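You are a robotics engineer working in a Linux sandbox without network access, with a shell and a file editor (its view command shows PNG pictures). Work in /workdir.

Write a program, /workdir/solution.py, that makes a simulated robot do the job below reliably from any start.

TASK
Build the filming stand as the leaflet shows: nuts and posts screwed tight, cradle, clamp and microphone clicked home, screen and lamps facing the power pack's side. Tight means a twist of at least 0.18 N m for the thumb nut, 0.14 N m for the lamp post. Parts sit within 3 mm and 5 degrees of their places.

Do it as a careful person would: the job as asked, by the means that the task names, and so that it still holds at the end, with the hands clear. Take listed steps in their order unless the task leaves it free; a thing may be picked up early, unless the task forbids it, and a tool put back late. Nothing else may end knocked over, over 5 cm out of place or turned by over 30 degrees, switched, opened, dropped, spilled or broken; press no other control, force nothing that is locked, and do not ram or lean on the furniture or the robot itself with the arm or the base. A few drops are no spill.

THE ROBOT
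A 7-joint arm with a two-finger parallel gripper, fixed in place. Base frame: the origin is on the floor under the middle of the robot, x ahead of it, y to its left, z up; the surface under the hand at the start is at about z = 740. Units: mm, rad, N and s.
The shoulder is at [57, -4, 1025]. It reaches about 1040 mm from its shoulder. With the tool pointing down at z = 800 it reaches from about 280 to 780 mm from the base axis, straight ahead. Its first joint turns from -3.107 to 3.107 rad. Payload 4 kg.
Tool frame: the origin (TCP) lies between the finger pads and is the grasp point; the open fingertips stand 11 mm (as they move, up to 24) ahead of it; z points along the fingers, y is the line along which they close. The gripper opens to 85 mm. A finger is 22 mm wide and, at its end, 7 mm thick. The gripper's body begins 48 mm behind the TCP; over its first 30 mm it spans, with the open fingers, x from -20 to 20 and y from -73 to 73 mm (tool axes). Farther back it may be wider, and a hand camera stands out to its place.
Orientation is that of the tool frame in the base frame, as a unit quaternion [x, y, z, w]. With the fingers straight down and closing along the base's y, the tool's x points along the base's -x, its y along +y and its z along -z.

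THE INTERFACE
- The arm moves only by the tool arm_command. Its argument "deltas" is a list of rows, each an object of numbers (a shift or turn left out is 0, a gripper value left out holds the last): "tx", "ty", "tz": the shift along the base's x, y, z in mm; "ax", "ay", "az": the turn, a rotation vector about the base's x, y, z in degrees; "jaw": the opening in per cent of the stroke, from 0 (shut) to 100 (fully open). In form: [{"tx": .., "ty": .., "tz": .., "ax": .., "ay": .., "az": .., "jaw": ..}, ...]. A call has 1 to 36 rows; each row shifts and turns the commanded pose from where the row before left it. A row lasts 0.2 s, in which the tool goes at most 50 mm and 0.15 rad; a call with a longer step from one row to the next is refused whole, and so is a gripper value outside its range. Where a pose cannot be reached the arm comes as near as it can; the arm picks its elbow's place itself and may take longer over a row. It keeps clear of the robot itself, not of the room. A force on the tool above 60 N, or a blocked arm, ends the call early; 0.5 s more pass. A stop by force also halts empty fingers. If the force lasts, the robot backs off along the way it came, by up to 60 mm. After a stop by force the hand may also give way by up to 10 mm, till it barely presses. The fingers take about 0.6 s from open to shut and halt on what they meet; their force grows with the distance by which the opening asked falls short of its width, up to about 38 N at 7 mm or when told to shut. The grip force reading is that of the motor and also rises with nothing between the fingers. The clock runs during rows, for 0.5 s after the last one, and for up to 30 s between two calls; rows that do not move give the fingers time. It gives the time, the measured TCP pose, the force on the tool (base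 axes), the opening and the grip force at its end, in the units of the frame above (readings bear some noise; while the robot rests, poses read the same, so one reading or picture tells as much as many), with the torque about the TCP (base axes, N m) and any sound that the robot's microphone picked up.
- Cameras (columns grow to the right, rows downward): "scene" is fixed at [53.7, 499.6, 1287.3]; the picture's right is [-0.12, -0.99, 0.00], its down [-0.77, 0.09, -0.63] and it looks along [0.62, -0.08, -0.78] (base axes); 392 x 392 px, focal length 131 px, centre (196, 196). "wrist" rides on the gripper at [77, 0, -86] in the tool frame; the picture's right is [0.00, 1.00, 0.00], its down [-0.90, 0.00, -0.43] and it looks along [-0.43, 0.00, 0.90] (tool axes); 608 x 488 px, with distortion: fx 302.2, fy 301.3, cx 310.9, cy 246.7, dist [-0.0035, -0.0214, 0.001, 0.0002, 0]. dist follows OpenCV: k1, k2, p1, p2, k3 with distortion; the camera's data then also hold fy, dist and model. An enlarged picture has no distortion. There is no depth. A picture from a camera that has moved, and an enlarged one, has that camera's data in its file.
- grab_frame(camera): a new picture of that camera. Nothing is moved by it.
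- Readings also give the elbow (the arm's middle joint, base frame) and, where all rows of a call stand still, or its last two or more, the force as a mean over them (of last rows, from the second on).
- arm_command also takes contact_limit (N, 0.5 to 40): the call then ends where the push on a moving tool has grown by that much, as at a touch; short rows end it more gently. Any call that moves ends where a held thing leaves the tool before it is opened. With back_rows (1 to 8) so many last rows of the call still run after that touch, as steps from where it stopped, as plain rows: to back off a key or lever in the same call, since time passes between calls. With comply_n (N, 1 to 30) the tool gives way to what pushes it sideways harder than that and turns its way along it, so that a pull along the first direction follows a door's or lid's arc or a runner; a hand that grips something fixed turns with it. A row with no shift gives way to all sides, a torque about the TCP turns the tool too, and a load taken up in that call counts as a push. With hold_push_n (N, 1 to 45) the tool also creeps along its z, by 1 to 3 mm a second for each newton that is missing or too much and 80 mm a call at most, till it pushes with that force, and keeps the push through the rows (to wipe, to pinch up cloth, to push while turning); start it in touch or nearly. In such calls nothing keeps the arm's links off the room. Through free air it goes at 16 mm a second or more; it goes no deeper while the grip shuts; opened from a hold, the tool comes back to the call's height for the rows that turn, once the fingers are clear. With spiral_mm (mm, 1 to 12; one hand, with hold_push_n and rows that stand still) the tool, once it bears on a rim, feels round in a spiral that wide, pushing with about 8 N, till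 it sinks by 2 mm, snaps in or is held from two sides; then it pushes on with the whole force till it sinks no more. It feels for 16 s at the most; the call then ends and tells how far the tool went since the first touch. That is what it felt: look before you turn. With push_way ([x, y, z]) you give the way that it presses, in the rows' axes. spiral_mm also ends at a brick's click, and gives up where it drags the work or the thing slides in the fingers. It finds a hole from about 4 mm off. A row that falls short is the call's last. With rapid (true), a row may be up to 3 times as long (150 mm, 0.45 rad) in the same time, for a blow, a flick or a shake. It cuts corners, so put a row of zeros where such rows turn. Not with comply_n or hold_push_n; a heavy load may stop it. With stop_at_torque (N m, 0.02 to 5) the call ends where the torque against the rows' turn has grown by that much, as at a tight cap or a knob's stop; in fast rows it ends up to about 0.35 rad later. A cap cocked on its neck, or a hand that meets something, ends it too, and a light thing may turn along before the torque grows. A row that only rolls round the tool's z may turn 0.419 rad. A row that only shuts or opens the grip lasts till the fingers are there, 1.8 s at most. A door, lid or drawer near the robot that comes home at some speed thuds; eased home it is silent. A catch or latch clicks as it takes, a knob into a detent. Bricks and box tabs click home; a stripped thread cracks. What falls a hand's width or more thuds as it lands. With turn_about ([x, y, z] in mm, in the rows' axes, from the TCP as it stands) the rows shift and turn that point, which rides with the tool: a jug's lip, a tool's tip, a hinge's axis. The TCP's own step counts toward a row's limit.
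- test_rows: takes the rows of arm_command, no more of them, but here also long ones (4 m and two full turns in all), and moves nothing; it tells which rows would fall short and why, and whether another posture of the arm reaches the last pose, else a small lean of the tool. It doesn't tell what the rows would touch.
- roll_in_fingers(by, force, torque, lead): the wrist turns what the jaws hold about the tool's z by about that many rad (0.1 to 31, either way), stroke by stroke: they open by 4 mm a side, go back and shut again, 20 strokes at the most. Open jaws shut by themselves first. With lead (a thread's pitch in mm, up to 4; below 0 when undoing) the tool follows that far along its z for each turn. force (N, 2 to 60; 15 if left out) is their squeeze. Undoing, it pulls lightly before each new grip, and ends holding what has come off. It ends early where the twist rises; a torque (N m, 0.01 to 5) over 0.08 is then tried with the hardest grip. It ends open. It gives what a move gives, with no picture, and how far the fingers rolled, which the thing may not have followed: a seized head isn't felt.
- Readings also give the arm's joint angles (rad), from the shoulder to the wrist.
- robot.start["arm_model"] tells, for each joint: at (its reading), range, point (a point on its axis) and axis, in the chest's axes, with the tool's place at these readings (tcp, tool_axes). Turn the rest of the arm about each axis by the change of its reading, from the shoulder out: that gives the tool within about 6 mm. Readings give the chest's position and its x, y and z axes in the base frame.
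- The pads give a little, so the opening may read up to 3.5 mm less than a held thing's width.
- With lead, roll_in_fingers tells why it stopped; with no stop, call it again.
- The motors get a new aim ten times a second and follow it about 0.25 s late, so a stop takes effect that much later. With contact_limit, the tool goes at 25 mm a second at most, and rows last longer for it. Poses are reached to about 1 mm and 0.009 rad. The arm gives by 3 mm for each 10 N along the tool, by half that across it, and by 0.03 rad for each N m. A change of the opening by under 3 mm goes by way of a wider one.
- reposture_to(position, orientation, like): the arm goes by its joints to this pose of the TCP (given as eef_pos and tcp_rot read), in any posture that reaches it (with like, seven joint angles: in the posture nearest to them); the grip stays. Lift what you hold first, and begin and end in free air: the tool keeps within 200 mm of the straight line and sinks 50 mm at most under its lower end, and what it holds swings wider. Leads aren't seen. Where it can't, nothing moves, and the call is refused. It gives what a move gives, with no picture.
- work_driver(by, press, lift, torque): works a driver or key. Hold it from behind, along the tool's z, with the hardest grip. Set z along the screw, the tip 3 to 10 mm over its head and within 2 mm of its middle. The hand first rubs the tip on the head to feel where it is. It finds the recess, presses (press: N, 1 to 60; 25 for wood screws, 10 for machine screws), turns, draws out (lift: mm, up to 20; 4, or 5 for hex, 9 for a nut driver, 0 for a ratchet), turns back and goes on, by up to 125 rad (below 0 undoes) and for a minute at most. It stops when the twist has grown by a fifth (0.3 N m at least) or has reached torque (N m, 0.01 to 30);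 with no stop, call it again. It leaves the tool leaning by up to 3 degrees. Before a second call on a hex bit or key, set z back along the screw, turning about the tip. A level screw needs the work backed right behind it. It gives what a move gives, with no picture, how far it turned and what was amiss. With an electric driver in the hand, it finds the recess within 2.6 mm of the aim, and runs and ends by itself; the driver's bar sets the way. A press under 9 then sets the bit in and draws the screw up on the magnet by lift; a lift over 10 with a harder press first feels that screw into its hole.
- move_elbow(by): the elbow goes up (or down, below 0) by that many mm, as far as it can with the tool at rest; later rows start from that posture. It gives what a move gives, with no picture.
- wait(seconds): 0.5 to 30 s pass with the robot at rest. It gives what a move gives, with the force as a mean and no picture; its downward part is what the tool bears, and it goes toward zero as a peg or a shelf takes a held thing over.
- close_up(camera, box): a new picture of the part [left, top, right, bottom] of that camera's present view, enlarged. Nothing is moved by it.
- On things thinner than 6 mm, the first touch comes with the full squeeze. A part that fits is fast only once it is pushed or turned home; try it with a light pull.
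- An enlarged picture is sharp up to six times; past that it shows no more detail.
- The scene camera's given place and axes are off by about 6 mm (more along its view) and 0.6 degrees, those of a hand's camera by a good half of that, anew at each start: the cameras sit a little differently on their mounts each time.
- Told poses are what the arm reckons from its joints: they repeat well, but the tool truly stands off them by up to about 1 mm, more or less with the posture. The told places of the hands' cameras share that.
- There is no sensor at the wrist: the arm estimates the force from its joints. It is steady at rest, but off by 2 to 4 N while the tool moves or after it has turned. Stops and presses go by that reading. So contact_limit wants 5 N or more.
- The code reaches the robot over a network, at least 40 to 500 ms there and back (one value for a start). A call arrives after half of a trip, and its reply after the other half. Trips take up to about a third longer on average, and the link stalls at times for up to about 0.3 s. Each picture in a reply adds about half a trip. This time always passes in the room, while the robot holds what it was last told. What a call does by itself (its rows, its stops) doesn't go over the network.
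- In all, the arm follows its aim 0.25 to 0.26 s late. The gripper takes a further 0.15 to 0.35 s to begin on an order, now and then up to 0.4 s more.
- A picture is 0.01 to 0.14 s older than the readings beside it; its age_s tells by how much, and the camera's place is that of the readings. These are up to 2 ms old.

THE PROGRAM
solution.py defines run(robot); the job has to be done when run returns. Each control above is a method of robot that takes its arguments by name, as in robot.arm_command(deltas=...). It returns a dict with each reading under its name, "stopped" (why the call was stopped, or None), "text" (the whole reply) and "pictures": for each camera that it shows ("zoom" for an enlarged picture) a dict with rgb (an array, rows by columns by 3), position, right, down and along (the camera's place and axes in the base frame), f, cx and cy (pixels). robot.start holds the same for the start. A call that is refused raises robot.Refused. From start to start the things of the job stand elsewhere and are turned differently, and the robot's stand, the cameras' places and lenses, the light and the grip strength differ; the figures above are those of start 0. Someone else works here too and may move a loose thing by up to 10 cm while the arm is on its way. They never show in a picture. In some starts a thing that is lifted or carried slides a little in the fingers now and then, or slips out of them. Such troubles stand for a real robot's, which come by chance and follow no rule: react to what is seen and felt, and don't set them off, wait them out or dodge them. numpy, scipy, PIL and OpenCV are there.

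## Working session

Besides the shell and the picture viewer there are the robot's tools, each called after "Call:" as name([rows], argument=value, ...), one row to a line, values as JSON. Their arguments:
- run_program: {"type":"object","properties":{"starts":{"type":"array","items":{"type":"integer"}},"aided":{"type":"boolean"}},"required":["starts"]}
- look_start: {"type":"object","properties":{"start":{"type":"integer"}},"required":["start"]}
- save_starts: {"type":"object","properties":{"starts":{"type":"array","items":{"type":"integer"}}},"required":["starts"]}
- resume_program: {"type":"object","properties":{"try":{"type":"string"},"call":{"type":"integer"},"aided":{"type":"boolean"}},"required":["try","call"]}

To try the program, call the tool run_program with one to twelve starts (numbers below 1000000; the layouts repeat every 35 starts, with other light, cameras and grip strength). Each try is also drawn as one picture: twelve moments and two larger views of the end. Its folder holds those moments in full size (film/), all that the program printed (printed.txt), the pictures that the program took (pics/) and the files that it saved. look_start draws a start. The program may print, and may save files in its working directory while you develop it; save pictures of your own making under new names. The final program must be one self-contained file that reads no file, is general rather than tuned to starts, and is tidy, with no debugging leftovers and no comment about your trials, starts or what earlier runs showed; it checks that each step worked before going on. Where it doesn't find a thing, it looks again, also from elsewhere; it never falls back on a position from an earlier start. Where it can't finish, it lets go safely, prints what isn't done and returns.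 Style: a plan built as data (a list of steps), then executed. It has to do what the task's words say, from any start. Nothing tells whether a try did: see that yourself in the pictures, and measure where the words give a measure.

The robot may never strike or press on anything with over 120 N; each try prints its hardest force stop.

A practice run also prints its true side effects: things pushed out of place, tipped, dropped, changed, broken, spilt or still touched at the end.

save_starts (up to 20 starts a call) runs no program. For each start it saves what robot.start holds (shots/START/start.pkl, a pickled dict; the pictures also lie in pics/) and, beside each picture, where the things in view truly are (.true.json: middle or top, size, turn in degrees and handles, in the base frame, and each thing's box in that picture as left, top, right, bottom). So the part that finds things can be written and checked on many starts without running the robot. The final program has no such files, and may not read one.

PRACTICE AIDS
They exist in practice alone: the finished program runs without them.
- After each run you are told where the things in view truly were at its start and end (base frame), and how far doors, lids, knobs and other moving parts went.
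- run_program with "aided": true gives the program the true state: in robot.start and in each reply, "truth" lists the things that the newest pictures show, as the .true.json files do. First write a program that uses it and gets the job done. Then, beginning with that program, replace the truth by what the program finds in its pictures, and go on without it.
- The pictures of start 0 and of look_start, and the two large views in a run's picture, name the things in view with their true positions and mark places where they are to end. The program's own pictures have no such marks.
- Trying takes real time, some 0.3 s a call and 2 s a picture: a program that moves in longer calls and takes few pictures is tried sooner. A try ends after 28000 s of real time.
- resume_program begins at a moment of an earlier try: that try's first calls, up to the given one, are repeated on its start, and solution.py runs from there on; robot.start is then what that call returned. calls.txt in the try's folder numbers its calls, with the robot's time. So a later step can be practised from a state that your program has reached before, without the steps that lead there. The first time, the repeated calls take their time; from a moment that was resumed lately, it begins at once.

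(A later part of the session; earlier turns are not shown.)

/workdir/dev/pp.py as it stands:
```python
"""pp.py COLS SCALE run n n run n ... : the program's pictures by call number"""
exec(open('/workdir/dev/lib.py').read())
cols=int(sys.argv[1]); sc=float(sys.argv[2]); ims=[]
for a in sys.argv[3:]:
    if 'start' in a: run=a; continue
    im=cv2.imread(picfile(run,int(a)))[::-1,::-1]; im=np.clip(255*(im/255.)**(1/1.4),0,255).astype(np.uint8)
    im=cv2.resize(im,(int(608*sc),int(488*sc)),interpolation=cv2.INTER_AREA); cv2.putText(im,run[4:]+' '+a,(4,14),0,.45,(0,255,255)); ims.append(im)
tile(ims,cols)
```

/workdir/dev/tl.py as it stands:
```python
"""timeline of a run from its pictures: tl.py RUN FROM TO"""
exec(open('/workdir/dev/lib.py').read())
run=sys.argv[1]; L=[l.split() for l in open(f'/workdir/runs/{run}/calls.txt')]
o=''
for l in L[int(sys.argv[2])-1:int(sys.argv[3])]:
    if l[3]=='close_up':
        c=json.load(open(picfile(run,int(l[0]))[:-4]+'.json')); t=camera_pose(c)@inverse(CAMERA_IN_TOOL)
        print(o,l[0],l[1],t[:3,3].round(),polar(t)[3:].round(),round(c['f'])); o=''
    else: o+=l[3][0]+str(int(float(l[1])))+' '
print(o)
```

```bash
cd /workdir; tail -5 runs/031_start256/calls.txt; timeout 60 python3 dev/tl.py 031_start256 520 680
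```

```text
954 2476.4 s arm_command
955 2477.5 s arm_command
956 2477.6 s close_up
957 2480.0 s arm_command
958 2482.6 s arm_command
a1387  521 1387.7 [ 582. -275.  786.] [-184.   -0.    0.] 926
a1389 a1391 a1398  525 1398.6 [548. 188. 925.] [-21.   0.  -0.] 629
a1400  527 1400.7 [549. 188. 905.] [-21.  -0.  -1.] 654
a1402 a1405 a1407 a1409  532 1409.2 [548. 189. 930.] [-22.  -0.  -1.] 996
a1411  534 1411.1 [546. 188. 976.] [-20.   0.  -0.] 401
a1417  536 1417.2 [546. 188. 975.] [-200.    0.    0.] 401
a1422  538 1422.9 [ 684. -301.  944.] [-200.   -0.   -5.] 401
a1424  540 1424.7 [ 691. -303.  859.] [-180.    0.   -5.] 401
a1430  542 1430.1 [ 691. -304.  859.] [-340.    0.   -5.] 401
a1434  544 1434.4 [ 699. -307.  860.] [-269.   -0.   -0.] 1251
a1437  546 1437.5 [ 698. -306.  817.] [-269.    0.    0.] 976
a1439 a1441 a1444  550 1444.6 [ 532. -107.  988.] [-257.    0.    0.] 658
a1446  552 1446.9 [ 533. -108.  966.] [-257.    0.    0.] 673
a1449 a1451  555 1451.1 [ 533. -108.  951.] [-257.    0.    0.] 686
a1455 a1456 a1458  559 1458.5 [ 533. -108.  959.] [-257.    0.    0.] 1002
a1462  561 1463.0 [ 534. -109.  985.] [-160.   -0.   -0.] 401
a1468  563 1469.0 [ 533. -108.  985.] [-340.   -0.    0.] 401
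a1472  565 1472.5 [ 720. -225.  943.] [-340.   -0.   -5.] 401
a1477  567 1478.0 [ 726. -228.  860.] [-180.   -0.   -5.] 401
a1483  569 1483.4 [ 726. -227.  860.] [-20.   0.  -5.] 401
a1487  571 1487.8 [ 733. -230.  858.] [-96.   0.  -0.] 1251
a1490  573 1490.8 [ 735. -230.  816.] [-96.   0.  -0.] 976
a1492 a1494 a1499  577 1499.3 [533. 189. 989.] [-112.   -0.    0.] 661
a1501  579 1501.9 [534. 188. 966.] [-112.   -0.   -0.] 673
a1504 a1506  582 1506.2 [534. 189. 950.] [-112.    0.   -0.] 686
a1510 a1511 a1513  586 1513.6 [534. 188. 959.] [-112.   -0.   -0.] 1010
a1518  588 1518.2 [535. 188. 984.] [-200.    0.    0.] 401
a1524  590 1524.2 [534. 188. 983.] [-20.   0.  -0.] 401
a1527  592 1527.8 [651. 297. 944.] [-20.  -0.  -0.] 401
a1529  594 1529.4 [651. 297. 859.] [-20.   0.   0.] 401
a1535  596 1535.4 [651. 297. 859.] [-200.    0.    0.] 401
a1540  598 1540.7 [653. 297. 846.] [-117.    1.    2.] 595
a1543  600 1543.7 [651. 297. 804.] [-117.    1.    2.] 466
a1545 a1548 a1549 w1550 a1552 a1556  607 1556.8 [ 521.   40. 1036.] [-120.   -0.    0.] 401
a1561  609 1561.2 [ 521.   41. 1034.] [-240.    0.   -0.] 401
a1569  611 1569.2 [ 630.  286. 1029.] [-60.   0.  -5.] 401
a1573  613 1573.6 [ 629.  286. 1030.] [-180.    0.   -5.] 401
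a1578  615 1578.1 [ 629.  286. 1028.] [-300.    0.   -5.] 401
a1614  617 1614.6 [655. 491. 873.] [-140.    0.  -15.] 401
a1619  619 1619.1 [655. 491. 873.] [-40.  -0. -15.] 401
a1627  621 1627.1 [655. 492. 874.] [-300.   -0.  -15.] 401
a1640  623 1640.2 [ 544. -108.  974.] [-340.    0.   -0.] 401
a1646  625 1646.2 [ 545. -109.  974.] [-160.    0.    0.] 401
a1653  627 1653.3 [546. 188. 976.] [-20.  -0.   0.] 401
a1659  629 1659.3 [545. 188. 977.] [-200.   -0.    0.] 401
a1663  631 1663.7 [ 531. -107.  984.] [-160.    0.   -0.] 401
a1669  633 1669.7 [ 532. -107.  984.] [-340.    0.   -0.] 401
a1676  635 1677.0 [534. 188. 985.] [-200.   -0.    0.] 401
a1682  637 1683.0 [534. 188. 985.] [-20.   0.   0.] 401
a1687  639 1687.5 [640. 481. 923.] [-20.  -0. -15.] 401
a1695 a1697  642 1697.3 [656. 492. 853.] [-320.    0.  -15.] 401
a1701  644 1701.1 [655. 493. 853.] [-220.    0.  -15.] 401
a1704  646 1704.9 [655. 493. 852.] [-120.   -0.  -15.] 401
a1720 a1722 a1723 a1724 a1725  652 1725.9 [650. 515. 823.] [-220.  -20.  -15.] 560
a1728 w1729 a1731 a1733 a1734 a1735 a1736 a1738 a1739 a1740  663 1740.3 [ 520.   40. 1034.] [-120.    0.   -0.] 401
a1744  665 1744.7 [ 520.   42. 1035.] [-240.   -0.    0.] 401
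a1751  667 1751.4 [ 546. -108.  975.] [-340.   -0.   -0.] 401
a1757  669 1757.4 [ 545. -108.  975.] [-160.   -0.    0.] 401
a1764  671 1764.8 [546. 188. 975.] [-20.   0.   0.] 401
a1770  673 1770.8 [546. 188. 975.] [-200.    0.   -0.] 401
a1775  675 1775.1 [ 531. -107.  985.] [-160.   -0.    0.] 401
a1781  677 1781.1 [ 531. -108.  984.] [-340.   -0.    0.] 401
a1788  679 1788.6 [534. 189. 984.] [-200.   -0.   -0.] 401
a1794 
```

```bash
cd /workdir; cat > /tmp/endv.py <<'E'
import cv2, numpy as np, glob
ims=[]
for s in [246,248,252,253,254,255,257,258,259,260,261]:
    im=cv2.imread(f'runs/031_start{s}/film.png')[600:1000,710:1210]
    cv2.putText(im,str(s),(5,20),0,.7,(0,255,255),2)
    ims.append(im)
ims.append(np.zeros_like(ims[0]))
cv2.imwrite('pics/ends031.png',np.vstack([np.hstack(ims[i:i+3]) for i in range(0,12,3)]))
E
python3 /tmp/endv.py; for s in 252 253; do ls runs/031_start$s/pics | grep -v json | tail -6; done
```

```text
636_zoom.png
638_zoom.png
640_zoom.png
642_zoom.png
644_zoom.png
646_zoom.png
663_zoom.png
665_zoom.png
667_zoom.png
670_zoom.png
672_zoom.png
674_zoom.png
```

View /workdir/pics/ends031.png

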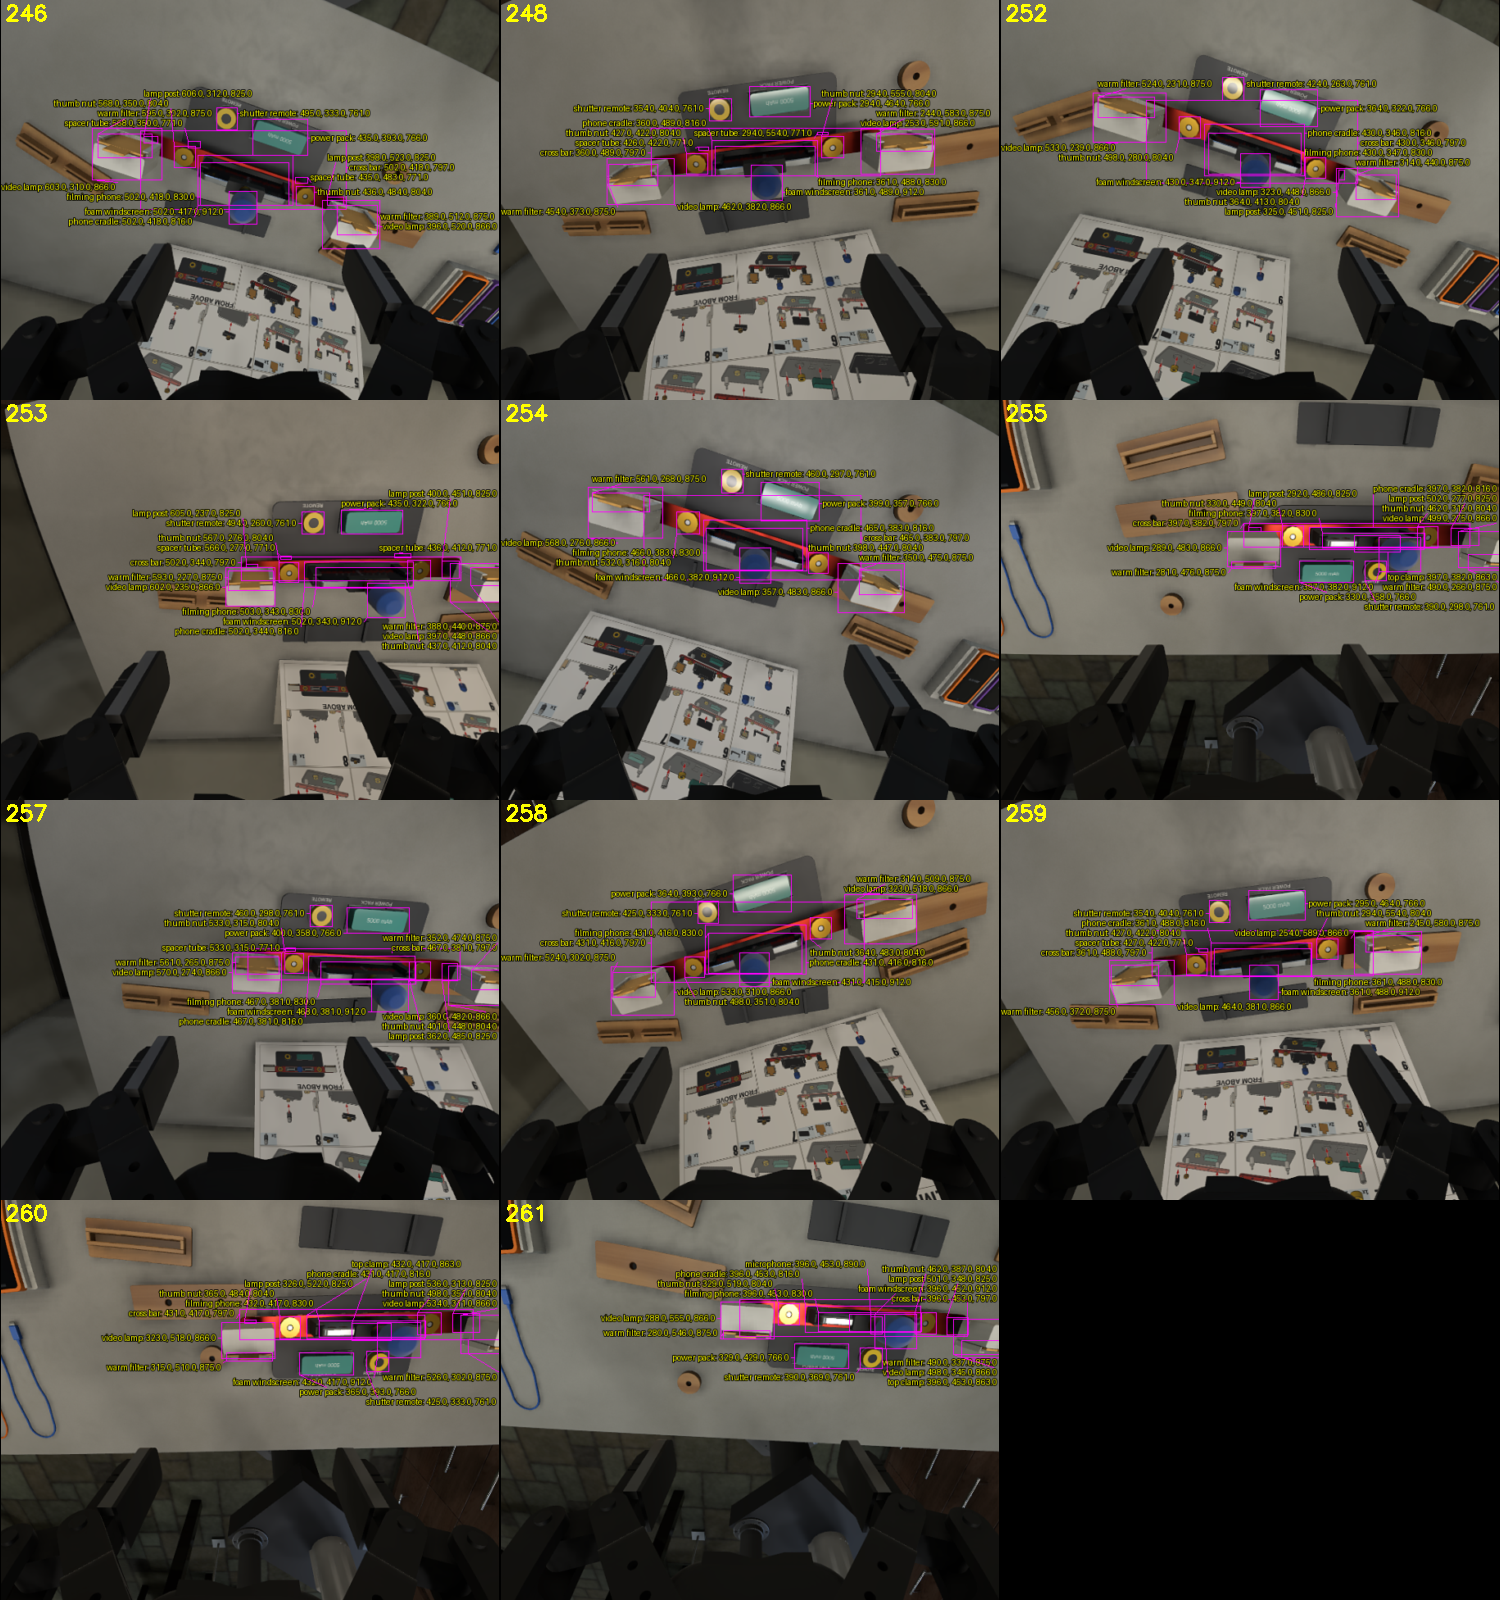

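```bash
cd /workdir; timeout 60 python3 dev/tl.py 031_start256 680 958 | grep -v " 401$" ; timeout 60 python3 dev/pp.py 4 0.62 031_start256 596 598 600 611 613 615 617 619 642 644 652 956
```

```text
a1826 a1827 a1828 a1829 a1830  695 1831.0 [650. 513. 825.] [-220.  -20.  -16.] 560
a1931 a1932 a1933 a1934 a1936  738 1936.1 [651. 514. 824.] [-220.  -20.  -16.] 560
a2039 a2040 a2042 a2043 a2044  781 2044.6 [650. 514. 824.] [-220.  -20.  -16.] 560
a2149 a2150 a2152 a2153 a2154  825 2154.4 [650. 515. 824.] [-220.  -20.  -16.] 560
a2259 a2260 a2262 a2263 a2264  869 2264.4 [649. 513. 825.] [-220.  -20.  -16.] 560
a2364 a2366 a2367 a2368 a2370  912 2370.1 [649. 514. 823.] [-220.  -20.  -16.] 560
a2472 a2473 a2475 a2476 a2477  956 2477.6 [650. 514. 823.] [-220.  -20.  -16.] 560
a2480 a2482 
```

View /workdir/pics/m.png

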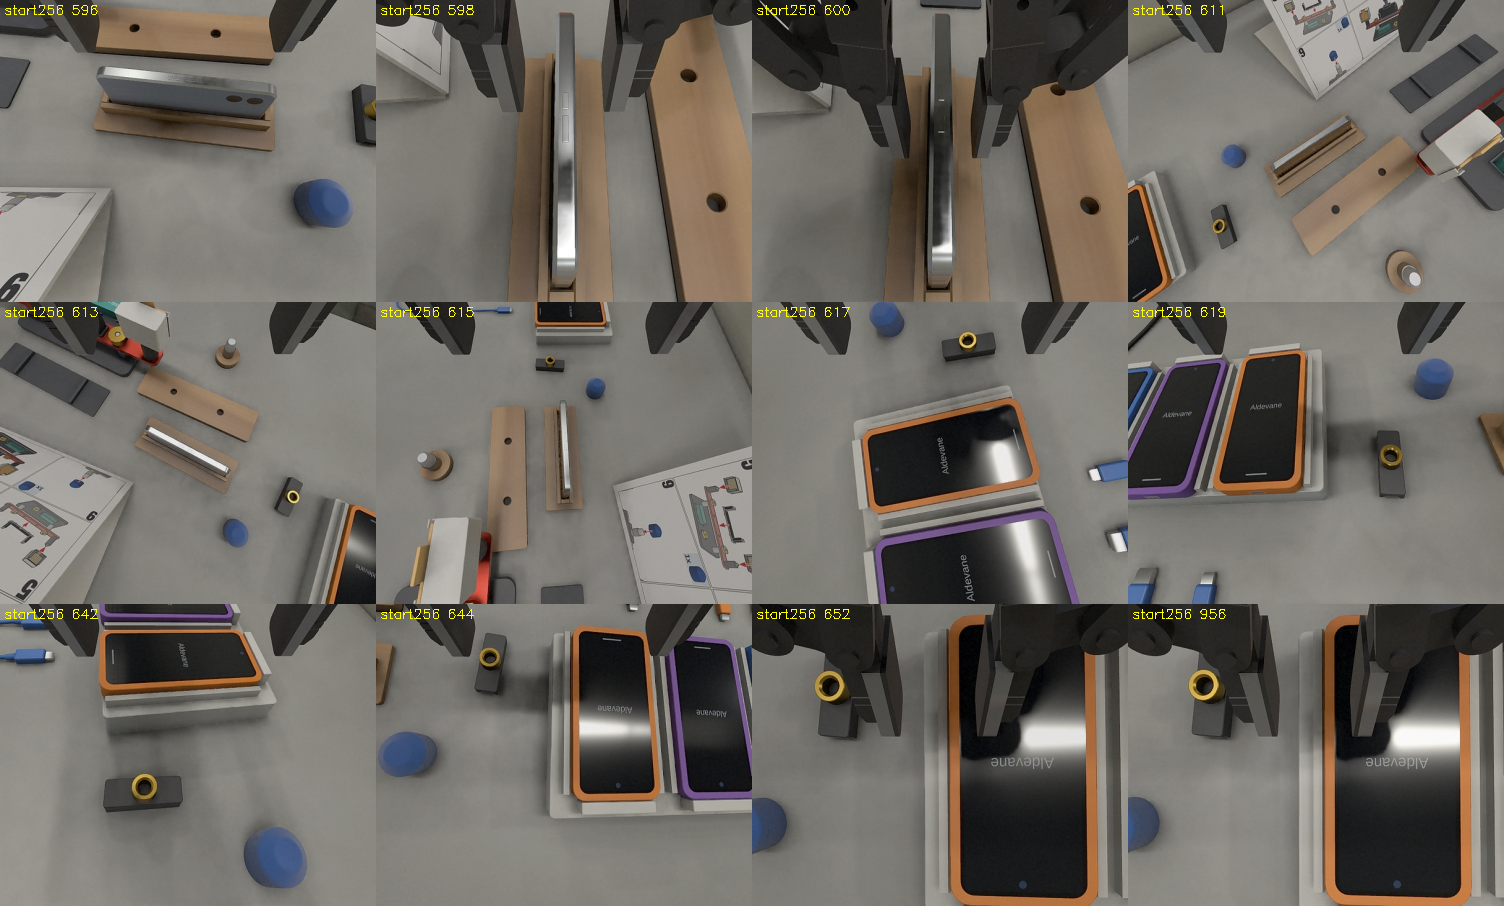

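```bash
cd /workdir; sed -n 1241,1484p solution.py; sed -n 1822,1916p solution.py; sed -n 1951,1998p solution.py
```

```text
class Scene:
    """level: the table's height; front: the heading of the foot's long side.

    former: the last poses of lost things; snags: tool poses on the way to which the arm was stopped.
    """

    def __init__(self):
        self.level = 740.0
        self.front = 0.0
        self.ground = None
        self.things = []
        self.former = {kind: [] for kind in KINDS.values()}
        self.snags = []

    def named(self, name):
        return [thing for thing in self.things if thing.kind.name == name]

    def loose(self, name=None):
        """The parts that are still to be fitted."""
        return [part for part in self.things if part.kind.grips and not part.fitted and name in (None, part.kind.name)]

    def lacks(self, name):
        return len(self.named(name)) < KINDS[name].count

    def bodies(self, *apart):
        return [thing.body for thing in self.things if thing not in apart]

    def riders(self, thing):
        """All that sits in or on the thing."""
        return [each for rider in self.things if rider.holder is thing for each in (rider, *self.riders(rider))]

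    def place(self, thing, pose):
        for rider in self.riders(thing):
            rider.pose = pose @ inverse(thing.pose) @ rider.pose
        thing.pose = pose

    def forget(self, thing):
        """Drops the thing and its riders from what is known, and tells them."""
        gone = [thing, *self.riders(thing)]
        self.things = [other for other in self.things if other not in gone]
        for each in gone:
            self.former[each.kind] = [each.pose]
        return gone

    def screens(self, body, views, *apart):
        """The bodies that may stand between this one and the camera."""
        shape, pose = body
        sights = np.vstack([np.linspace(carry(pose, shape.middle), view.pose[:3, 3], 20) for view in views])
        return [(other, at) for other, at in self.bodies(*apart)
                if other.distance(carry(inverse(at), sights)).min() < shape.radius + 5]

    def whole(self, thing):
        """The thing's shape together with all that sits on it."""
        riders = [rider for rider in self.riders(thing) if not rider.upset]
        solids = [solid.moved(inverse(thing.pose) @ rider.pose)
                  for rider in riders for solid in rider.kind.shape.solids]
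        return Shape(thing.kind.shape.solids + solids, 2.5) if riders else thing.kind.shape

    def match(self, thing, views):
        """The share of the thing's outline that lies on edges in the views, and the share of it that they show."""
        screens = self.screens(thing.body, views, thing)
        matches, shares = np.transpose([edge_match(*thing.body, view, screens) for view in views])
        return np.average(matches, weights=shares + 1e-6), shares.mean()

    def measure(self, thing, views, reach, least=PRESENT, **freedom):
        """Corrects the pose of a thing and its riders by the views, unless it matches them by under least."""
        shape, before = self.whole(thing), thing.pose
        if not thing.kind.period and abs(before[2, 2]) > 0.9:
            freedom["spin"] = 0
        screens = self.screens((shape, before), views, thing, *self.riders(thing))
        self.place(thing, settle(shape, before, views, reach, screens, **freedom))
        match, share = self.match(thing, views)
        if match < least or share < 0.12:
            self.place(thing, before)
        return match

    def is_gone(self, thing, views):
        """Whether the views show the thing's place without it."""
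        match, share = self.match(thing, views)
        return (share > 0.3 and match < PLAIN and self.measure(thing, views, 1.5, PLAIN) < PLAIN
                and self.measure(thing, views, 4, PLAIN) < PRESENT)

    def tell_front(self, thing, views):
        """Turns the thing's pose round if the views show its marks on the other side."""
        screens = self.screens(thing.body, views, thing)
        poses = [settle(thing.kind.shape, thing.pose @ turn(z=angle), views, 2, screens) for angle in (0, 180)]
        thing.pose = max(poses, key=lambda pose: likeness(thing.kind.shape, pose, views, screens))

    def review(self, views, middle, radius):
        """Checks the loose parts near middle against the views; forgets those that are gone, and tells them."""
        gone = []
        for part in self.loose():
            if part in self.things and not part.upset and length(part.middle - middle) < radius:
                block_gone = part.holder and not part.on_stand and self.is_gone(part.holder, views)
                if self.is_gone(part, views):
                    gone += self.forget(part.holder if block_gone else part)
        return [thing for thing in gone if thing.kind.grips]

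    def sightings(self, shape, stance, period, views, middle, radius):
        """Poses, with their scores, in which the views show the shape within radius of middle."""
        found = []
        for view in views:
            for pose in candidates(shape, stance, period, view, middle, radius, 3):
                pose = settle(shape, pose, [view], search_step(shape))
                known = any(length(pose[:3, 3] - other[:3, 3]) < 2 and (period < 360 or pose[:3, 0] @ other[:3, 0] > 0)
                            for _, other in found)
                in_sight = view.shows(carry(pose, [shape.middle]), self.bodies())[0]
                if in_sight and not known and likeness(shape, pose, [view]) > 0.3:
                    showing = [v for v in views if v is view or v.shows(pose[None, :3, 3])[0]]
                    pose = settle(shape, pose, showing, 2.0)
                    found.append((likeness(shape, pose, showing, self.screens((shape, pose), showing)), pose))
        return found

    def scan(self, groups, views, middle, radius):
        """Looks for those of the groups that are missing, and notes what it finds."""
        found = [(score, pose, group) for group in groups if self.lacks(group.lowest) for score, pose in self.sightings(
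            group.shape, shift(z=self.level), group.period, views, middle, radius)]
        for score, pose, group in sorted(found, key=lambda item: -item[0]):
            things = [Thing(KINDS[name], pose @ at) for name, at in group.unseen + group.members]
            if score > 0.42 and self.lacks(group.lowest) and gap([(group.shape, pose)], self.bodies(), 0) > -2:
                self.things.append(things[0])
                for thing in sorted(things[1:], key=lambda t: -likeness(*t.body, views, [things[0].body])):
                    if self.lacks(thing.kind.name):
                        thing.holder = things[0]
                        self.things.append(thing)
                if group.lowest == "cradle block" and self.lacks("cradle"):
                    self.scan_cradle(things[0], views)

    def scan_cradle(self, block, views):
        """Notes the cradle, whose pins stand in or on its block."""
        found = [sighting for height in (0, -CRADLE.low[2]) for sighting in self.sightings(
            CRADLE, shift(z=self.level + CRADLE_BLOCK.high[2] + height), 180, views, block.middle, 70)
            if gap([(CRADLE, sighting[1])], self.bodies(block), 0) > -3]
        score, pose = max(found, key=lambda item: item[0], default=(0, None))
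        if score > 0.38:
            self.things.append(Thing(KINDS["cradle"], pose, block))

    def search(self, kind, views, middle, radius, guesses=()):
        """Where, at any slant, the views may show a missing part: pairs of evidence and thing, the likeliest first."""
        shape, sieve = kind.shape, Sieve(kind, views, middle, self.bodies())
        spread, centre = (4, 4, 4, 9, 9, 9 if kind.period else 0), shift(*shape.middle)
        tried, found = [], []

        def weigh(pose, *reaches):
            screens = self.screens((shape, pose), views)
            for reach in reaches:
                pose = fit(shape, pose, views, spread, reach, screens, pose @ centre)
            part = Thing(kind, pose, upset=True)
            depth, nearest = min(((gap([part.body], [thing.body], 0), thing) for thing in self.things),
                                 key=lambda item: item[0])
            if depth < -2 and pose[2, 2] > 0.9 and (nearest.fitted or not nearest.kind.grips):
                depth, part.holder = 0, nearest
            if not any(kind.is_near(pose, twin.pose, 8) for twin in self.named(kind.name)):
                sunk = -min(depth, lowest([part.body]) - self.level)
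                expected = any(kind.is_near(pose, other, 12) and kind.alike(pose, other, 25)
                               for other in self.former[kind])
                likely = pose[2, 2] / 80 + expected / 16 - max(sunk - 3, 0) / 40
                found.append((sieve.evidence(pose, screens) + likely, part))
                found.sort(key=lambda item: -item[0])

        def refine(pose):
            known = any(kind.is_near(pose, other, 1.5 * sieve.step) and kind.alike(pose, other, 12) for other in tried)
            if not known and self.inland(carry(pose, shape.middle)) > -kind.leash:
                tried.append(pose)
                weigh(pose, 1.6 * sieve.step + 1, 2)

        def best():
            return [part.pose for _, part in found[:1]]

        def turned(poses, *angles):
            return [pose @ centre @ turn(*angle * axis) @ inverse(centre)
                    for pose in poses for angle in angles for axis in np.eye(3)]

        rough = [sieve.ranged(*glimpse, view, self.level)
                 for view in views for glimpse in sieve.glimpses(view, middle, radius)]
        for pose in [*guesses, *[pose for _, pose in sorted(rough, key=lambda item: -item[0])]]:
            if len(tried) < 22 + radius / 10 and sum(kind.is_near(pose, other, radius / 10) for other in tried) < 9:
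                refine(pose)
        for pose in turned([shift(z=4) @ guess for guess in guesses], 14, -14):
            refine(pose)
        for _ in range(2):
            for pose in turned(best(), 0, 14, -14, 180, 90, -90):
                refine(pose)
        for pose in turned(best(), 180):
            weigh(pose)
        return found

    def pin_down(self, part, views):
        """Finds an upset part's pose anew in close views; tells whether it is there, and drops it if not."""
        pile = [part, *self.riders(part)]
        for thing in self.things:
            if not (thing.holder or thing.upset) and gap([thing.body], [part.body], 40) < 40:
                self.measure(thing, views, 2, PLAIN)
        self.things = [thing for thing in self.things if thing not in pile]
        for evidence, found in self.search(part.kind, views, part.middle, 25, [part.pose])[:1]:
            if evidence > 0.12 and self.match(found, views)[0] > 0.48:
                self.things += pile
                self.place(part, levelled(found))
                part.holder = found.holder
                for rider in pile[1:]:
                    if self.match(rider, views)[0] < PRESENT:
                        self.forget(rider)
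        return part in self.things

    def note_ground(self):
        """Notes the stretch of table that the known things stand on."""
        corners = np.vstack([thing.corners for thing in self.things if thing.kind.name != "leaflet"])
        self.ground = ConvexHull(corners[:, :2])

    def inland(self, points):
        """How far within that stretch the points are."""
        return -(points[..., :2] @ self.ground.equations[:, :2].T + self.ground.equations[:, 2]).max(axis=-1)

    def rests(self, part, poses):
        """Those of the poses in which the part finds room on the table, each shifted to its handiest place there."""
        ground, shape = self.ground, part.kind.shape
        xs, ys = map(np.arange, ground.min_bound, ground.max_bound, (8, 8))
        places = np.stack(np.meshgrid(xs, ys, [self.level]), axis=-1)[:, :, 0]
        taken = self.bodies(part, *self.riders(part)) + [(BAR_ROOM, foot.pose) for foot in self.named("foot")]
        room = np.min([other.distance(carry(inverse(at), places.reshape(-1, 3) + height * UP))
                       for other, at in taken for height in (5, 60)], axis=0).reshape(places.shape[:2])
        room = np.minimum(room, 2 * self.inland(places) - 20)
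        out = np.linalg.norm((places - SHOULDER)[..., :2], axis=-1)
        effort = np.maximum(np.abs(out - 560) - 90, 0) / 2 + np.linalg.norm(places - part.middle, axis=-1) / 30
        found, half = [], int(shape.radius / 8) + 1
        for pose in poses:
            pose = shift(*-carry(pose, shape.middle)[:2], -lowest([(shape, pose)])) @ pose
            outline = cv2.convexHull((carry(pose, shape.corners)[:, :2] / 8 + half).round().astype(np.int32))
            margin = cv2.erode(room, cv2.fillConvexPoly(np.zeros((2 * half + 1,) * 2, np.uint8), outline, 1))
            roomy = margin > 10
            if roomy.any():
                found.append(shift(*places[roomy][(np.minimum(margin, 55) - effort)[roomy].argmax()]) @ pose)
        return found


# ---------------------------------------------------------------- grasps

STANDOFF = 42.0
HEADROOM = 160 * UP
ASIDES = [0 * UP] + [span * turn(z=angle)[:3, 0] for span in (15, 40, 75) for angle in range(0, 360, 45)]
ALL_LEANS = range(-70, 71, 5)


@dataclass
    def spots(self):
        """Points from above which all the table round the foot is seen."""
        return [carry(self.built["foot"].pose, [sign * x, y, 0])
                for sign, y in ((1, -110), (-1, 150)) for x in (-360, -120, 120, 360)]

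    def survey(self):
        """Notes what stands on the table."""
        scene, foot, views = self.scene, self.built["foot"], []
        for spot in self.spots():
            with suppress(Trouble):
                views.append(self.look_at(spot, 300, -330))
        support, pose = spot_leaflet(views, foot.pose)
        if support > 550:
            scene.things.append(Thing(KINDS["leaflet"], pose))
        scene.scan(FIXTURES + SINGLES, views, foot.middle, 620)
        scene.note_ground()

    def seek(self, place, least=0.1):
        """Looks round the place for all that is missing; a glimpse with over least evidence gets a close look."""
        scene, place = self.scene, np.array([*place[:2], self.scene.level + 20])
        views = [self.look_at(place, 270, roll) for roll in (-60, -180, -300)]
        scene.review(views, place, 200)
        scene.scan(FIXTURES, views, place, 200)
        for kind in KINDS.values():
            tried = []
            for height in (0, 60):
                if kind.grips and scene.lacks(kind.name):
                    for evidence, part in scene.search(kind, views, place + height * UP, 230, scene.former[kind]):
                        new = not any(kind.is_near(part.pose, pose, 25) for pose in tried)
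                        if new and evidence > least + 0.03 * len(tried) and scene.lacks(kind.name):
                            tried.append(part.pose)
                            scene.things.append(part)
                            scene.pin_down(part, self.look_round(part))

    def find_stand(self):
        """Corrects the pose of the foot with all that is built on it."""
        foot = self.built["foot"]
        views = [self.look_at(foot.middle, 260, roll) for roll in (-120, -240)]
        if self.scene.measure(foot, views, 6, 0.5) < 0.5:
            found = Scene().sightings(FOOT, shift(z=self.scene.level), 360, views, foot.middle, 150)
            score, pose = max(found, key=lambda item: item[0], default=(0, None))
            if score > likeness(*foot.body, views) + 0.1:
                self.scene.place(foot, pose)
        return views

    def look_round(self, thing, distance=85):
        """Close views of a thing from its two broad sides; of an upset one from a third side too."""
        shape = thing.kind.shape
        longest = np.argmax((shape.high - shape.low) * np.linalg.norm(thing.pose[:2, :3], axis=0))
        across = heading(thing.pose[:3, longest]) + 90 - bearing(thing.middle)
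        distance, sides = (max(distance, 1.5 * shape.radius), (-15, 90, 195)) if thing.upset else (distance, (0, 180))
        return [self.look_at(thing.middle, distance, across + side) for side in sides]

    def study(self, part):
        """Measures a part from near by and checks its neighbours. Tells the views, or None if something had moved."""
        scene = self.scene
        views = [self.look_at(part.middle, 170)]
        match, share = scene.match(self.built["foot"], views)
        if share > 0.2 and match < 0.2:
            self.find_stand()
        gone = scene.review(views, part.middle, 140)
        if not gone and part.upset:
            views = self.look_round(part)
            return views if scene.pin_down(part, views) else self.seek(part.middle)
        if not gone and part.kind.two_faced:
            views += self.look_round(part)
            gone = scene.review(views[1:], part.middle, 1)
        if gone:
            return self.seek(gone[0].middle)
        if part.kind.two_faced and part.holder and not part.on_stand:
            scene.measure(part.holder, views, 3, PLAIN)
        scene.measure(part, views, 1.5, rise=0.5 * (len(views) > 1), tilt=1.0 * (len(views) > 1))
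        if part.kind.period == 360:
            scene.tell_front(part, views[1:])
        return views

    def find(self, kind, near):
        """The loose part of this kind that is nearest to these bodies, with the views in which it was measured."""
        scene = self.scene
        for _ in range(5):
            haunts = [pose[:3, 3] for pose in scene.former[kind][1::-1]]
            spots = sorted(self.spots(), key=lambda spot: sum(length(spot - haunt) for haunt in haunts))
            for least, place in [*product([0.02], haunts), *product([0.1, 0.05], spots)]:
                if not scene.loose(kind.name):
                    with suppress(Trouble):
                        self.seek(place, least)
            if not scene.loose(kind.name):
                raise Impasse(f"no {kind.name} is to be seen")
            part = min(scene.loose(kind.name), key=lambda part: (
                not part.on_stand, len(part.bad_grasps), not part.upset, gap(near, [part.body], 100)))
            views = self.study(part)
            if views:
                return part, views
        raise Trouble(f"the {kind.name} does not stay put")

    def lift(self, way):
        """Takes the held part through these offsets; one that is caught is left where it was."""
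        arm, part, start = self.arm, self.held, self.arm.pose
        for offset in way:
            free = arm.ease(drawn_in(shift(*offset) @ start, 730))
            self.feel_part()
            if not free:
                arm.ease(start)
                self.let_go(start @ self.in_hand)
                part.upset = True
                raise Trouble(f"the {part.kind.name} is caught")

    def has_slipped(self):
        return self.held is not None and self.arm.opening < 0.55 * self.grasp.grip.width

    def feel_part(self):
        if self.held:
            self.scene.place(self.held, self.arm.pose @ self.in_hand)
        if self.has_slipped():
            raise Trouble(f"the {self.held.kind.name} has slipped out")

    def watch_part(self, view):
        """Follows a part that has slid down or swung in the fingers."""
        shape, pose = self.held.kind.shape, view.tool @ self.in_hand
        frame = shift(*carry(pose, self.grasp.grip.point)) @ pointing_down(heading(view.tool[:3, 1]) - 90)

        def fitted(change, spread, reach):
            found = fit(shape, frame @ change @ inverse(frame) @ pose, [view], spread, reach, frame=frame)
            return edge_match(shape, found, view)[0] - length(difference(found, pose)[3:]) / 40, found

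        kept = fitted(np.eye(4), (0.1, 0.1, 0.1, 0.1, 0.2, 0.2), 0.5)[0]
        changes = [shift(z=drop) @ turn(y=swing) for drop in (0, 3, 6, 9, 12, 16, -3, -6) for swing in (0, -7, 7)]
        fits = [fitted(change, (0.3, 0.1, 2, 0.1, 1, 0.2), 2) for change in changes[:1 if kept > 0.7 else None]]
        match, found = max(fits, key=lambda item: item[0])
        if match > kept + 0.16:
            self.in_hand = inverse(view.tool) @ found
        self.scene.place(self.held, view.tool @ self.in_hand)
        view.fingers.append(self.held.body)

    def look_past_part(self, goal):
        """A view of the held part and the place that it goes to."""
        corners = self.held.kind.shape.corners
        both = np.vstack([carry(goal, corners * [1, 1, 0]), carry(self.arm.pose @ self.in_hand, corners)])
        view = self.arm.picture(both, 18)
        self.watch_part(view)
        return view

    def height_over(self, goal):
```

```bash
cd /workdir; cat dev/lib.py | head -60; sed -n 294,322p solution.py; grep -n '"phone"\|"phone block"\|leash' solution.py; sed -n 771,790p solution.py; sed -n 860,900p solution.py; sed -n 1150,1172p solution.py; ls -t dev | head -20; for r in $(ls runs | cut -c1-3 | sort -u); do n=$(ls -d runs/${r}_* | wc -l); d=$(ls -d runs/${r}_* | head -1); echo "$r n=$n calls=$(wc -l < $d/calls.txt) $(stat -c %y $d/solution.py | cut -c12-19) $(stat -c %y $d/film.png | cut -c12-19)"; done; ls -l --time-style=full-iso dev/final_* | cut -c30-
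```

```text
import glob,pickle,json,os,sys,time
for _f in sorted(glob.glob('/workdir/src/[a-f]_*.py')): exec(compile(open(_f).read(),_f,'exec'))
np.set_printoptions(suppress=True,linewidth=200,precision=2)
sys.path.insert(0,'/workdir/dev')
from mont import mont
def load(path,mount):
    d=pickle.load(open(path+'.pkl','rb'))
    if 'cam' in d:
        c=dict(d['cam']); c['rgb']=cv2.imread(path+'.png')[...,::-1].copy(); v=View(c,mount,d['last']['gripper_width']); v.truth=d['truth']
    else:
        v=View(list(d['pictures'].values())[0],mount,85.2); v.truth=d.get('truth')
    return v
def draw(v,items,scale=2,fing=True):
    im=cv2.resize(v.rgb[...,::-1],None,fx=scale,fy=scale,interpolation=cv2.INTER_CUBIC)
    im=np.clip(255*(im/255.)**(1/1.6),0,255).astype(np.uint8)
    for sh,pose in items:
        t=Trace(v,sh,pose,1,v.fingers if fing else ())
        if not t.share: continue
        for p,h in zip(t.pixels,t.hits()):
            cv2.circle(im,tuple(np.round(((p+.5)*scale-.5)*16).astype(int)),16,(0,255,0) if h>.5 else (0,0,255),-1,cv2.LINE_AA,4)
    return im[::-1,::-1].copy()
def tile(ims,cols,out='/workdir/pics/m.png'):
    h=max(i.shape[0] for i in ims); w=max(i.shape[1] for i in ims)
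    ims=[cv2.copyMakeBorder(i,0,h-i.shape[0],0,w-i.shape[1],0) for i in ims]
    while len(ims)%cols: ims.append(ims[0]*0)
    cv2.imwrite(out,np.vstack([np.hstack(ims[i:i+cols]) for i in range(0,len(ims),cols)]))
def rect(v,frame,xs,ys,ppm,grid=10):
    X,Y=np.meshgrid(np.arange(xs[0],xs[1],1/ppm),np.arange(ys[1],ys[0],-1/ppm))
    px,_=v.project(carry(frame,np.stack([X,Y,0*X],-1)))
    im=cv2.remap(v.rgb[...,::-1],px.astype(np.float32),None,cv2.INTER_CUBIC)
    im=np.clip(255*(im/255.)**(1/1.7),0,255).astype(np.uint8)
    gx=np.arange(np.ceil(xs[0]/grid)*grid,xs[1],grid); gy=np.arange(np.ceil(ys[0]/grid)*grid,ys[1],grid)
    for x in gx:
        cv2.putText(im,f'{x:g}',(int((x-xs[0])*ppm)-8,10),0,0.35,(0,255,255))
        for y in gy: cv2.drawMarker(im,(int(round((x-xs[0])*ppm)),int(round((ys[1]-y)*ppm))),(255,255,0),cv2.MARKER_CROSS,4)
    for y in gy: cv2.putText(im,f'{y:g}',(0,int((ys[1]-y)*ppm)+4),0,0.35,(0,255,255))
    return im
def calib(items,mount,reach=5,fix=None):
    """items: [shape,pose,views,spread]"""
    n=len(items); strayed=np.zeros(6*n+6); spread=np.r_[np.hstack([i[3] for i in items]),4,4,4,.6,.6,.6]
    for blur in blurs(reach)+[.3]:
        terms=[]
        for k,(sh,pose,views,_) in enumerate(items):
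            for v in views:
                t=Trace(v,sh,pose,3*blur,v.fingers)
                if not t.share: continue
                L=np.zeros((len(t.points),6*n+6)); L[:,6*k:6*k+6]=leverage(t,pose); L[:,-6:]=-leverage(t,v.pose); terms.append((t,L))
        ch=solve(terms,spread,strayed,blur); strayed+=ch
        for k in range(n): items[k][1]=items[k][1]@nudge(ch[6*k:6*k+6])
        mount.pose=mount.pose@nudge(ch[-6:])
def vec(p): return np.r_[p[:3,3],rotation_vector(p)]
NAMES={'stand foot':(FOOT,0,0),'shutter remote':(REMOTE,0,0),'power pack':(PACK,0,0),'spacer tube':(SPACER,0,0),'cross bar':(BAR,0,0),'thumb nut':(NUT,0,0),'lamp post':(POST,0,0),'phone cradle':(CRADLE,0,7),'video lamp':(LAMP,2.8,0),'filming phone':(PHONE,0,0),'warm filter':(FILTER,0,0),'top clamp':(CLAMP,0,8),'microphone':(MICROPHONE,0,9),'foam windscreen':(WINDSCREEN,0,0)}
def truth(s):
    T={}
    L=[t for f in glob.glob(f'/workdir/shots/{s%35}/pics/*.true.json') for t in json.load(open(f))['things']]
    L+=[t for f in glob.glob(f'/workdir/runs/007_start{s%35}/*.pkl') for t in pickle.load(open(f,'rb'))['truth'] or []]
    for t in L: T[(t['name'],tuple(t.get('centre',t.get('top'))))]=t
    return list(T.values())
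def tpose(t):
    sh,dy,dz=NAMES[t['name']]
class Kind:
    """A sort of thing. After a turn by period about its z it is the same again (0: it is round).

    leash: how far from the job's things it is looked for; phones that are not the job's lie farther out.
    """
    name: str
    shape: Shape
    period: float
    grips: tuple = ()
    count: int = 1
    two_faced: bool = False
    threaded: bool = False
    leash: float = np.inf

    @property
    def twins(self):
        return [turn(z=angle) for angle in range(0, 360, self.period or 15)]

    def alike(self, poses, pose, angle):
        """Whether it is turned the same in the poses as in that one, within the angle."""
        along_x, _, along_z = np.moveaxis((poses[..., :3, :3] * pose[:3, :3]).sum(axis=-2), -1, 0)
        along_x = {360: along_x, 180: np.abs(along_x)}.get(self.period, 1)
        return np.minimum(along_x, along_z) > np.cos(np.radians(angle))

    def is_near(self, pose, other, distance):
        return length(carry(pose, self.shape.middle) - carry(other, self.shape.middle)) < distance

    @property
    def can_stand(self):
297:    leash: how far from the job's things it is looked for; phones that are not the job's lie farther out.
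306:    leash: float = np.inf
358:    Kind("phone block", PHONE_BLOCK, 180),
392:    Kind("phone", PHONE, 360, two_faced=True, leash=55, grips=(
441:            Group((("phone block", shift()), ("phone", shift(z=6))), 360),
1403:            if not known and self.inland(carry(pose, shape.middle)) > -kind.leash:
2353:    Step("phone", "phone", "cradle", (0, 0, 5), 40, locked=True),
class Sieve:
    """A part's looks from all sides, as masks on a coarse grid: it finds the part at any slant."""
    TILE = 14

    def __init__(self, kind, views, middle, known):
        self.kind, self.shape, self.views = kind, kind.shape, views
        self.step = float(np.clip(self.shape.radius / 12, 1.7, max(4, self.shape.radius / 20)))
        self.half = int(1.2 * self.shape.radius / self.step) + 1
        self.names = np.unique(self.shape.spot_colours)
        self.fresh = {view: unexplained(view, known) for view in views}
        self.layers = {view: self._layers(view, middle) for view in views}
        self._make_masks(max(np.mean([length(view.pose[:3, 3] - middle) for view in views]), 2 * self.shape.radius))

    def _layers(self, view, middle):
        """Widened pictures of the fresh edges in each direction, and of the part's colours."""
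        size = int(0.7 * self.step * view.focal / length(view.pose[:3, 3] - middle)) * 2 + 1
        edges = view.widened(size, self.fresh[view]) / 255
        return np.array([*(edges - 0.5 * np.roll(edges, 4, axis=0) - 0.2),
                         *[cv2.dilate(view.colours[name], brush(size)) for name in self.names]], np.float32)

                scores += np.average(edges, axis=1, weights=np.abs(along)) * colours.sum(axis=1) / max(len(spots), 1)
        return scores.max(), shift(*moves[scores.argmax()]) @ pose

    def evidence(self, pose, screens):
        """How much fresh edge the part in this pose accounts for, where its colours agree."""
        total = 0.0
        for view in self.views:
            trace = Trace(view, self.shape, pose, 0.8, [*view.fingers, *screens])
            if trace.share:
                hits = trace.hits() * view.sample(self.fresh[view], trace.pixels)
                crowding = np.exp(-0.5 * (cdist(trace.pixels, trace.pixels) / trace.scale) ** 2) @ trace.lengths / 2.5
                edges = (hits / np.maximum(crowding, 1) - 0.2) @ trace.lengths
                total += edges * colour_match(self.shape, pose, view, screens)
        return total / len(self.views) / (2 * np.pi * self.shape.radius)


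def sides_of(period, spacing=15):
    """Directions, evenly spread, from which a thing with this period looks different."""
    sides = []
    for down in np.arange(spacing / 2, 180, spacing):
        count = max(1, int(period * np.sin(np.radians(down)) / spacing))
        sides += [(turn(z=around) @ turn(y=down))[:3, 2] for around in np.linspace(0, period, count, endpoint=False)]
    return sides


def unexplained(view, bodies):
    """For each pixel, how far an edge there is news, given that the view shows these bodies."""
    fresh = np.ones(view.rgb.shape[:2], np.float32)
    for shape, pose in bodies:
        points, strokes = shape.outline(view.eye(pose))
        seen = view.shows(carry(pose, points))
        ends, depths = view.project(carry(pose, points[seen, None] + strokes[seen, None] * [[-0.5], [0.5]]))
        if seen.any():
            cv2.polylines(fresh, ends.round().astype(np.int32), False, 0.3, int(2 + 1.5 * view.focal / depths.mean()))
        if shape is LEAFLET:
            pixels, depths = view.project(carry(pose, shape.skin))
            if (depths > 60).sum() > 2:
                cv2.fillConvexPoly(fresh, cv2.convexHull(pixels[depths > 60].astype(np.int32)), 0.3)
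    return fresh


    def picture(self, points=None, margin=6.0):
        """A view of these points and margin mm around them; with none, of all that is ahead of the fingers."""
        size = np.array(self.lens["rgb"].shape[1::-1])
        frame = size * [[0.15, 0], [0.87, 0.72]]
        if points is not None:
            local = carry(inverse(self.pose @ CAMERA_IN_TOOL @ self.mount.pose), points)
            scale = self.lens["f"] / np.maximum(local[:, 2:], 30)
            pixels = local[:, :2] * scale + [self.lens["cx"], self.lens["cy"]]
            low, high = np.clip([(pixels - margin * scale).min(axis=0), (pixels + margin * scale).max(axis=0)], 0, size)
            half = size * max(((high - low) / size).max(), 0.2) / 2
            middle = np.clip((low + high) / 2, half, size - half)
            frame = np.array([middle - half, middle + half])
        reply = self.ask("close_up", camera="wrist", box=frame.round().astype(int).ravel().tolist())
        view = View(reply["pictures"]["zoom"], self.mount, self.opening)
        self.pose = view.tool
        self.offset[:3] += 0.2 * (view.tool[:3, 3] - self.reply["eef_pos"] - self.offset[:3])
        return view


# ---------------------------------------------------------------- what is known of the table

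PRESENT, PLAIN = 0.4, 0.55  # shares of a matching outline: from where a thing may be there, and where it plainly is

src_031
final_031.py
t44.py
t43.py
final_030.py
src_030
t42.py
x_flip.py
t41.py
t40.py
t39.py
t38.py
x_slip2.py
t36.py
x_one.py
state_021_start196.pkl
state_021_start167.pkl
build.py
mkstate.py
t37.py
002 n=1 calls=  
004 n=1 calls=6 22:16:13 00:00:00
005 n=1 calls=15 22:17:04 00:00:00
006 n=1 calls=90 22:18:27 00:00:00
007 n=12 calls=27 22:25:04 00:00:00
008 n=1 calls=48 22:28:38 00:00:00
009 n=1 calls=22 22:35:12 00:00:00
010 n=3 calls=5 22:51:08 00:00:00
011 n=1 calls=246 23:29:51 00:00:00
012 n=1 calls=281 23:42:39 00:00:00
013 n=4 calls=322 23:57:48 00:00:00
014 n=8 calls=323 00:47:52 00:00:00
015 n=6 calls=365 01:37:57 00:00:00
016 n=8 calls=128 03:04:42 00:00:00
017 n=6 calls=509 03:19:02 00:00:00
018 n=6 calls=1086 04:19:56 00:00:00
019 n=1 calls=731 06:07:16 00:00:00
020 n=12 calls=537 06:46:11 00:00:00
021 n=12 calls=499 08:20:24 00:00:00
022 n=1 calls=456 09:23:05 00:00:00
023 n=1 calls=1 09:50:40 00:00:00
024 n=1 calls=57 09:51:21 00:00:00
025 n=1 calls=702 10:11:44 00:00:00
026 n=1 calls=431 10:58:37 00:00:00
027 n=10 calls=1058 11:28:50 00:00:00
028 n=1 calls=35 13:21:29 00:00:00
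029 n=10 calls=694 13:24:28 00:00:00
030 n=12 calls=591 18:10:51 00:00:00
031 n=12 calls=748 19:33:38 00:00:00
90 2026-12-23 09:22:23.648222641 +0000 dev/final_021.py
85 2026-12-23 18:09:58.357963796 +0000 dev/final_030.py
44 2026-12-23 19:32:12.803962784 +0000 dev/final_031.py
bash: runs/002_start1/calls.txt: No such file or directory
stat: cannot statx 'runs/002_start1/solution.py': No such file or directory
stat: cannot statx 'runs/002_start1/film.png': No such file or directory
```

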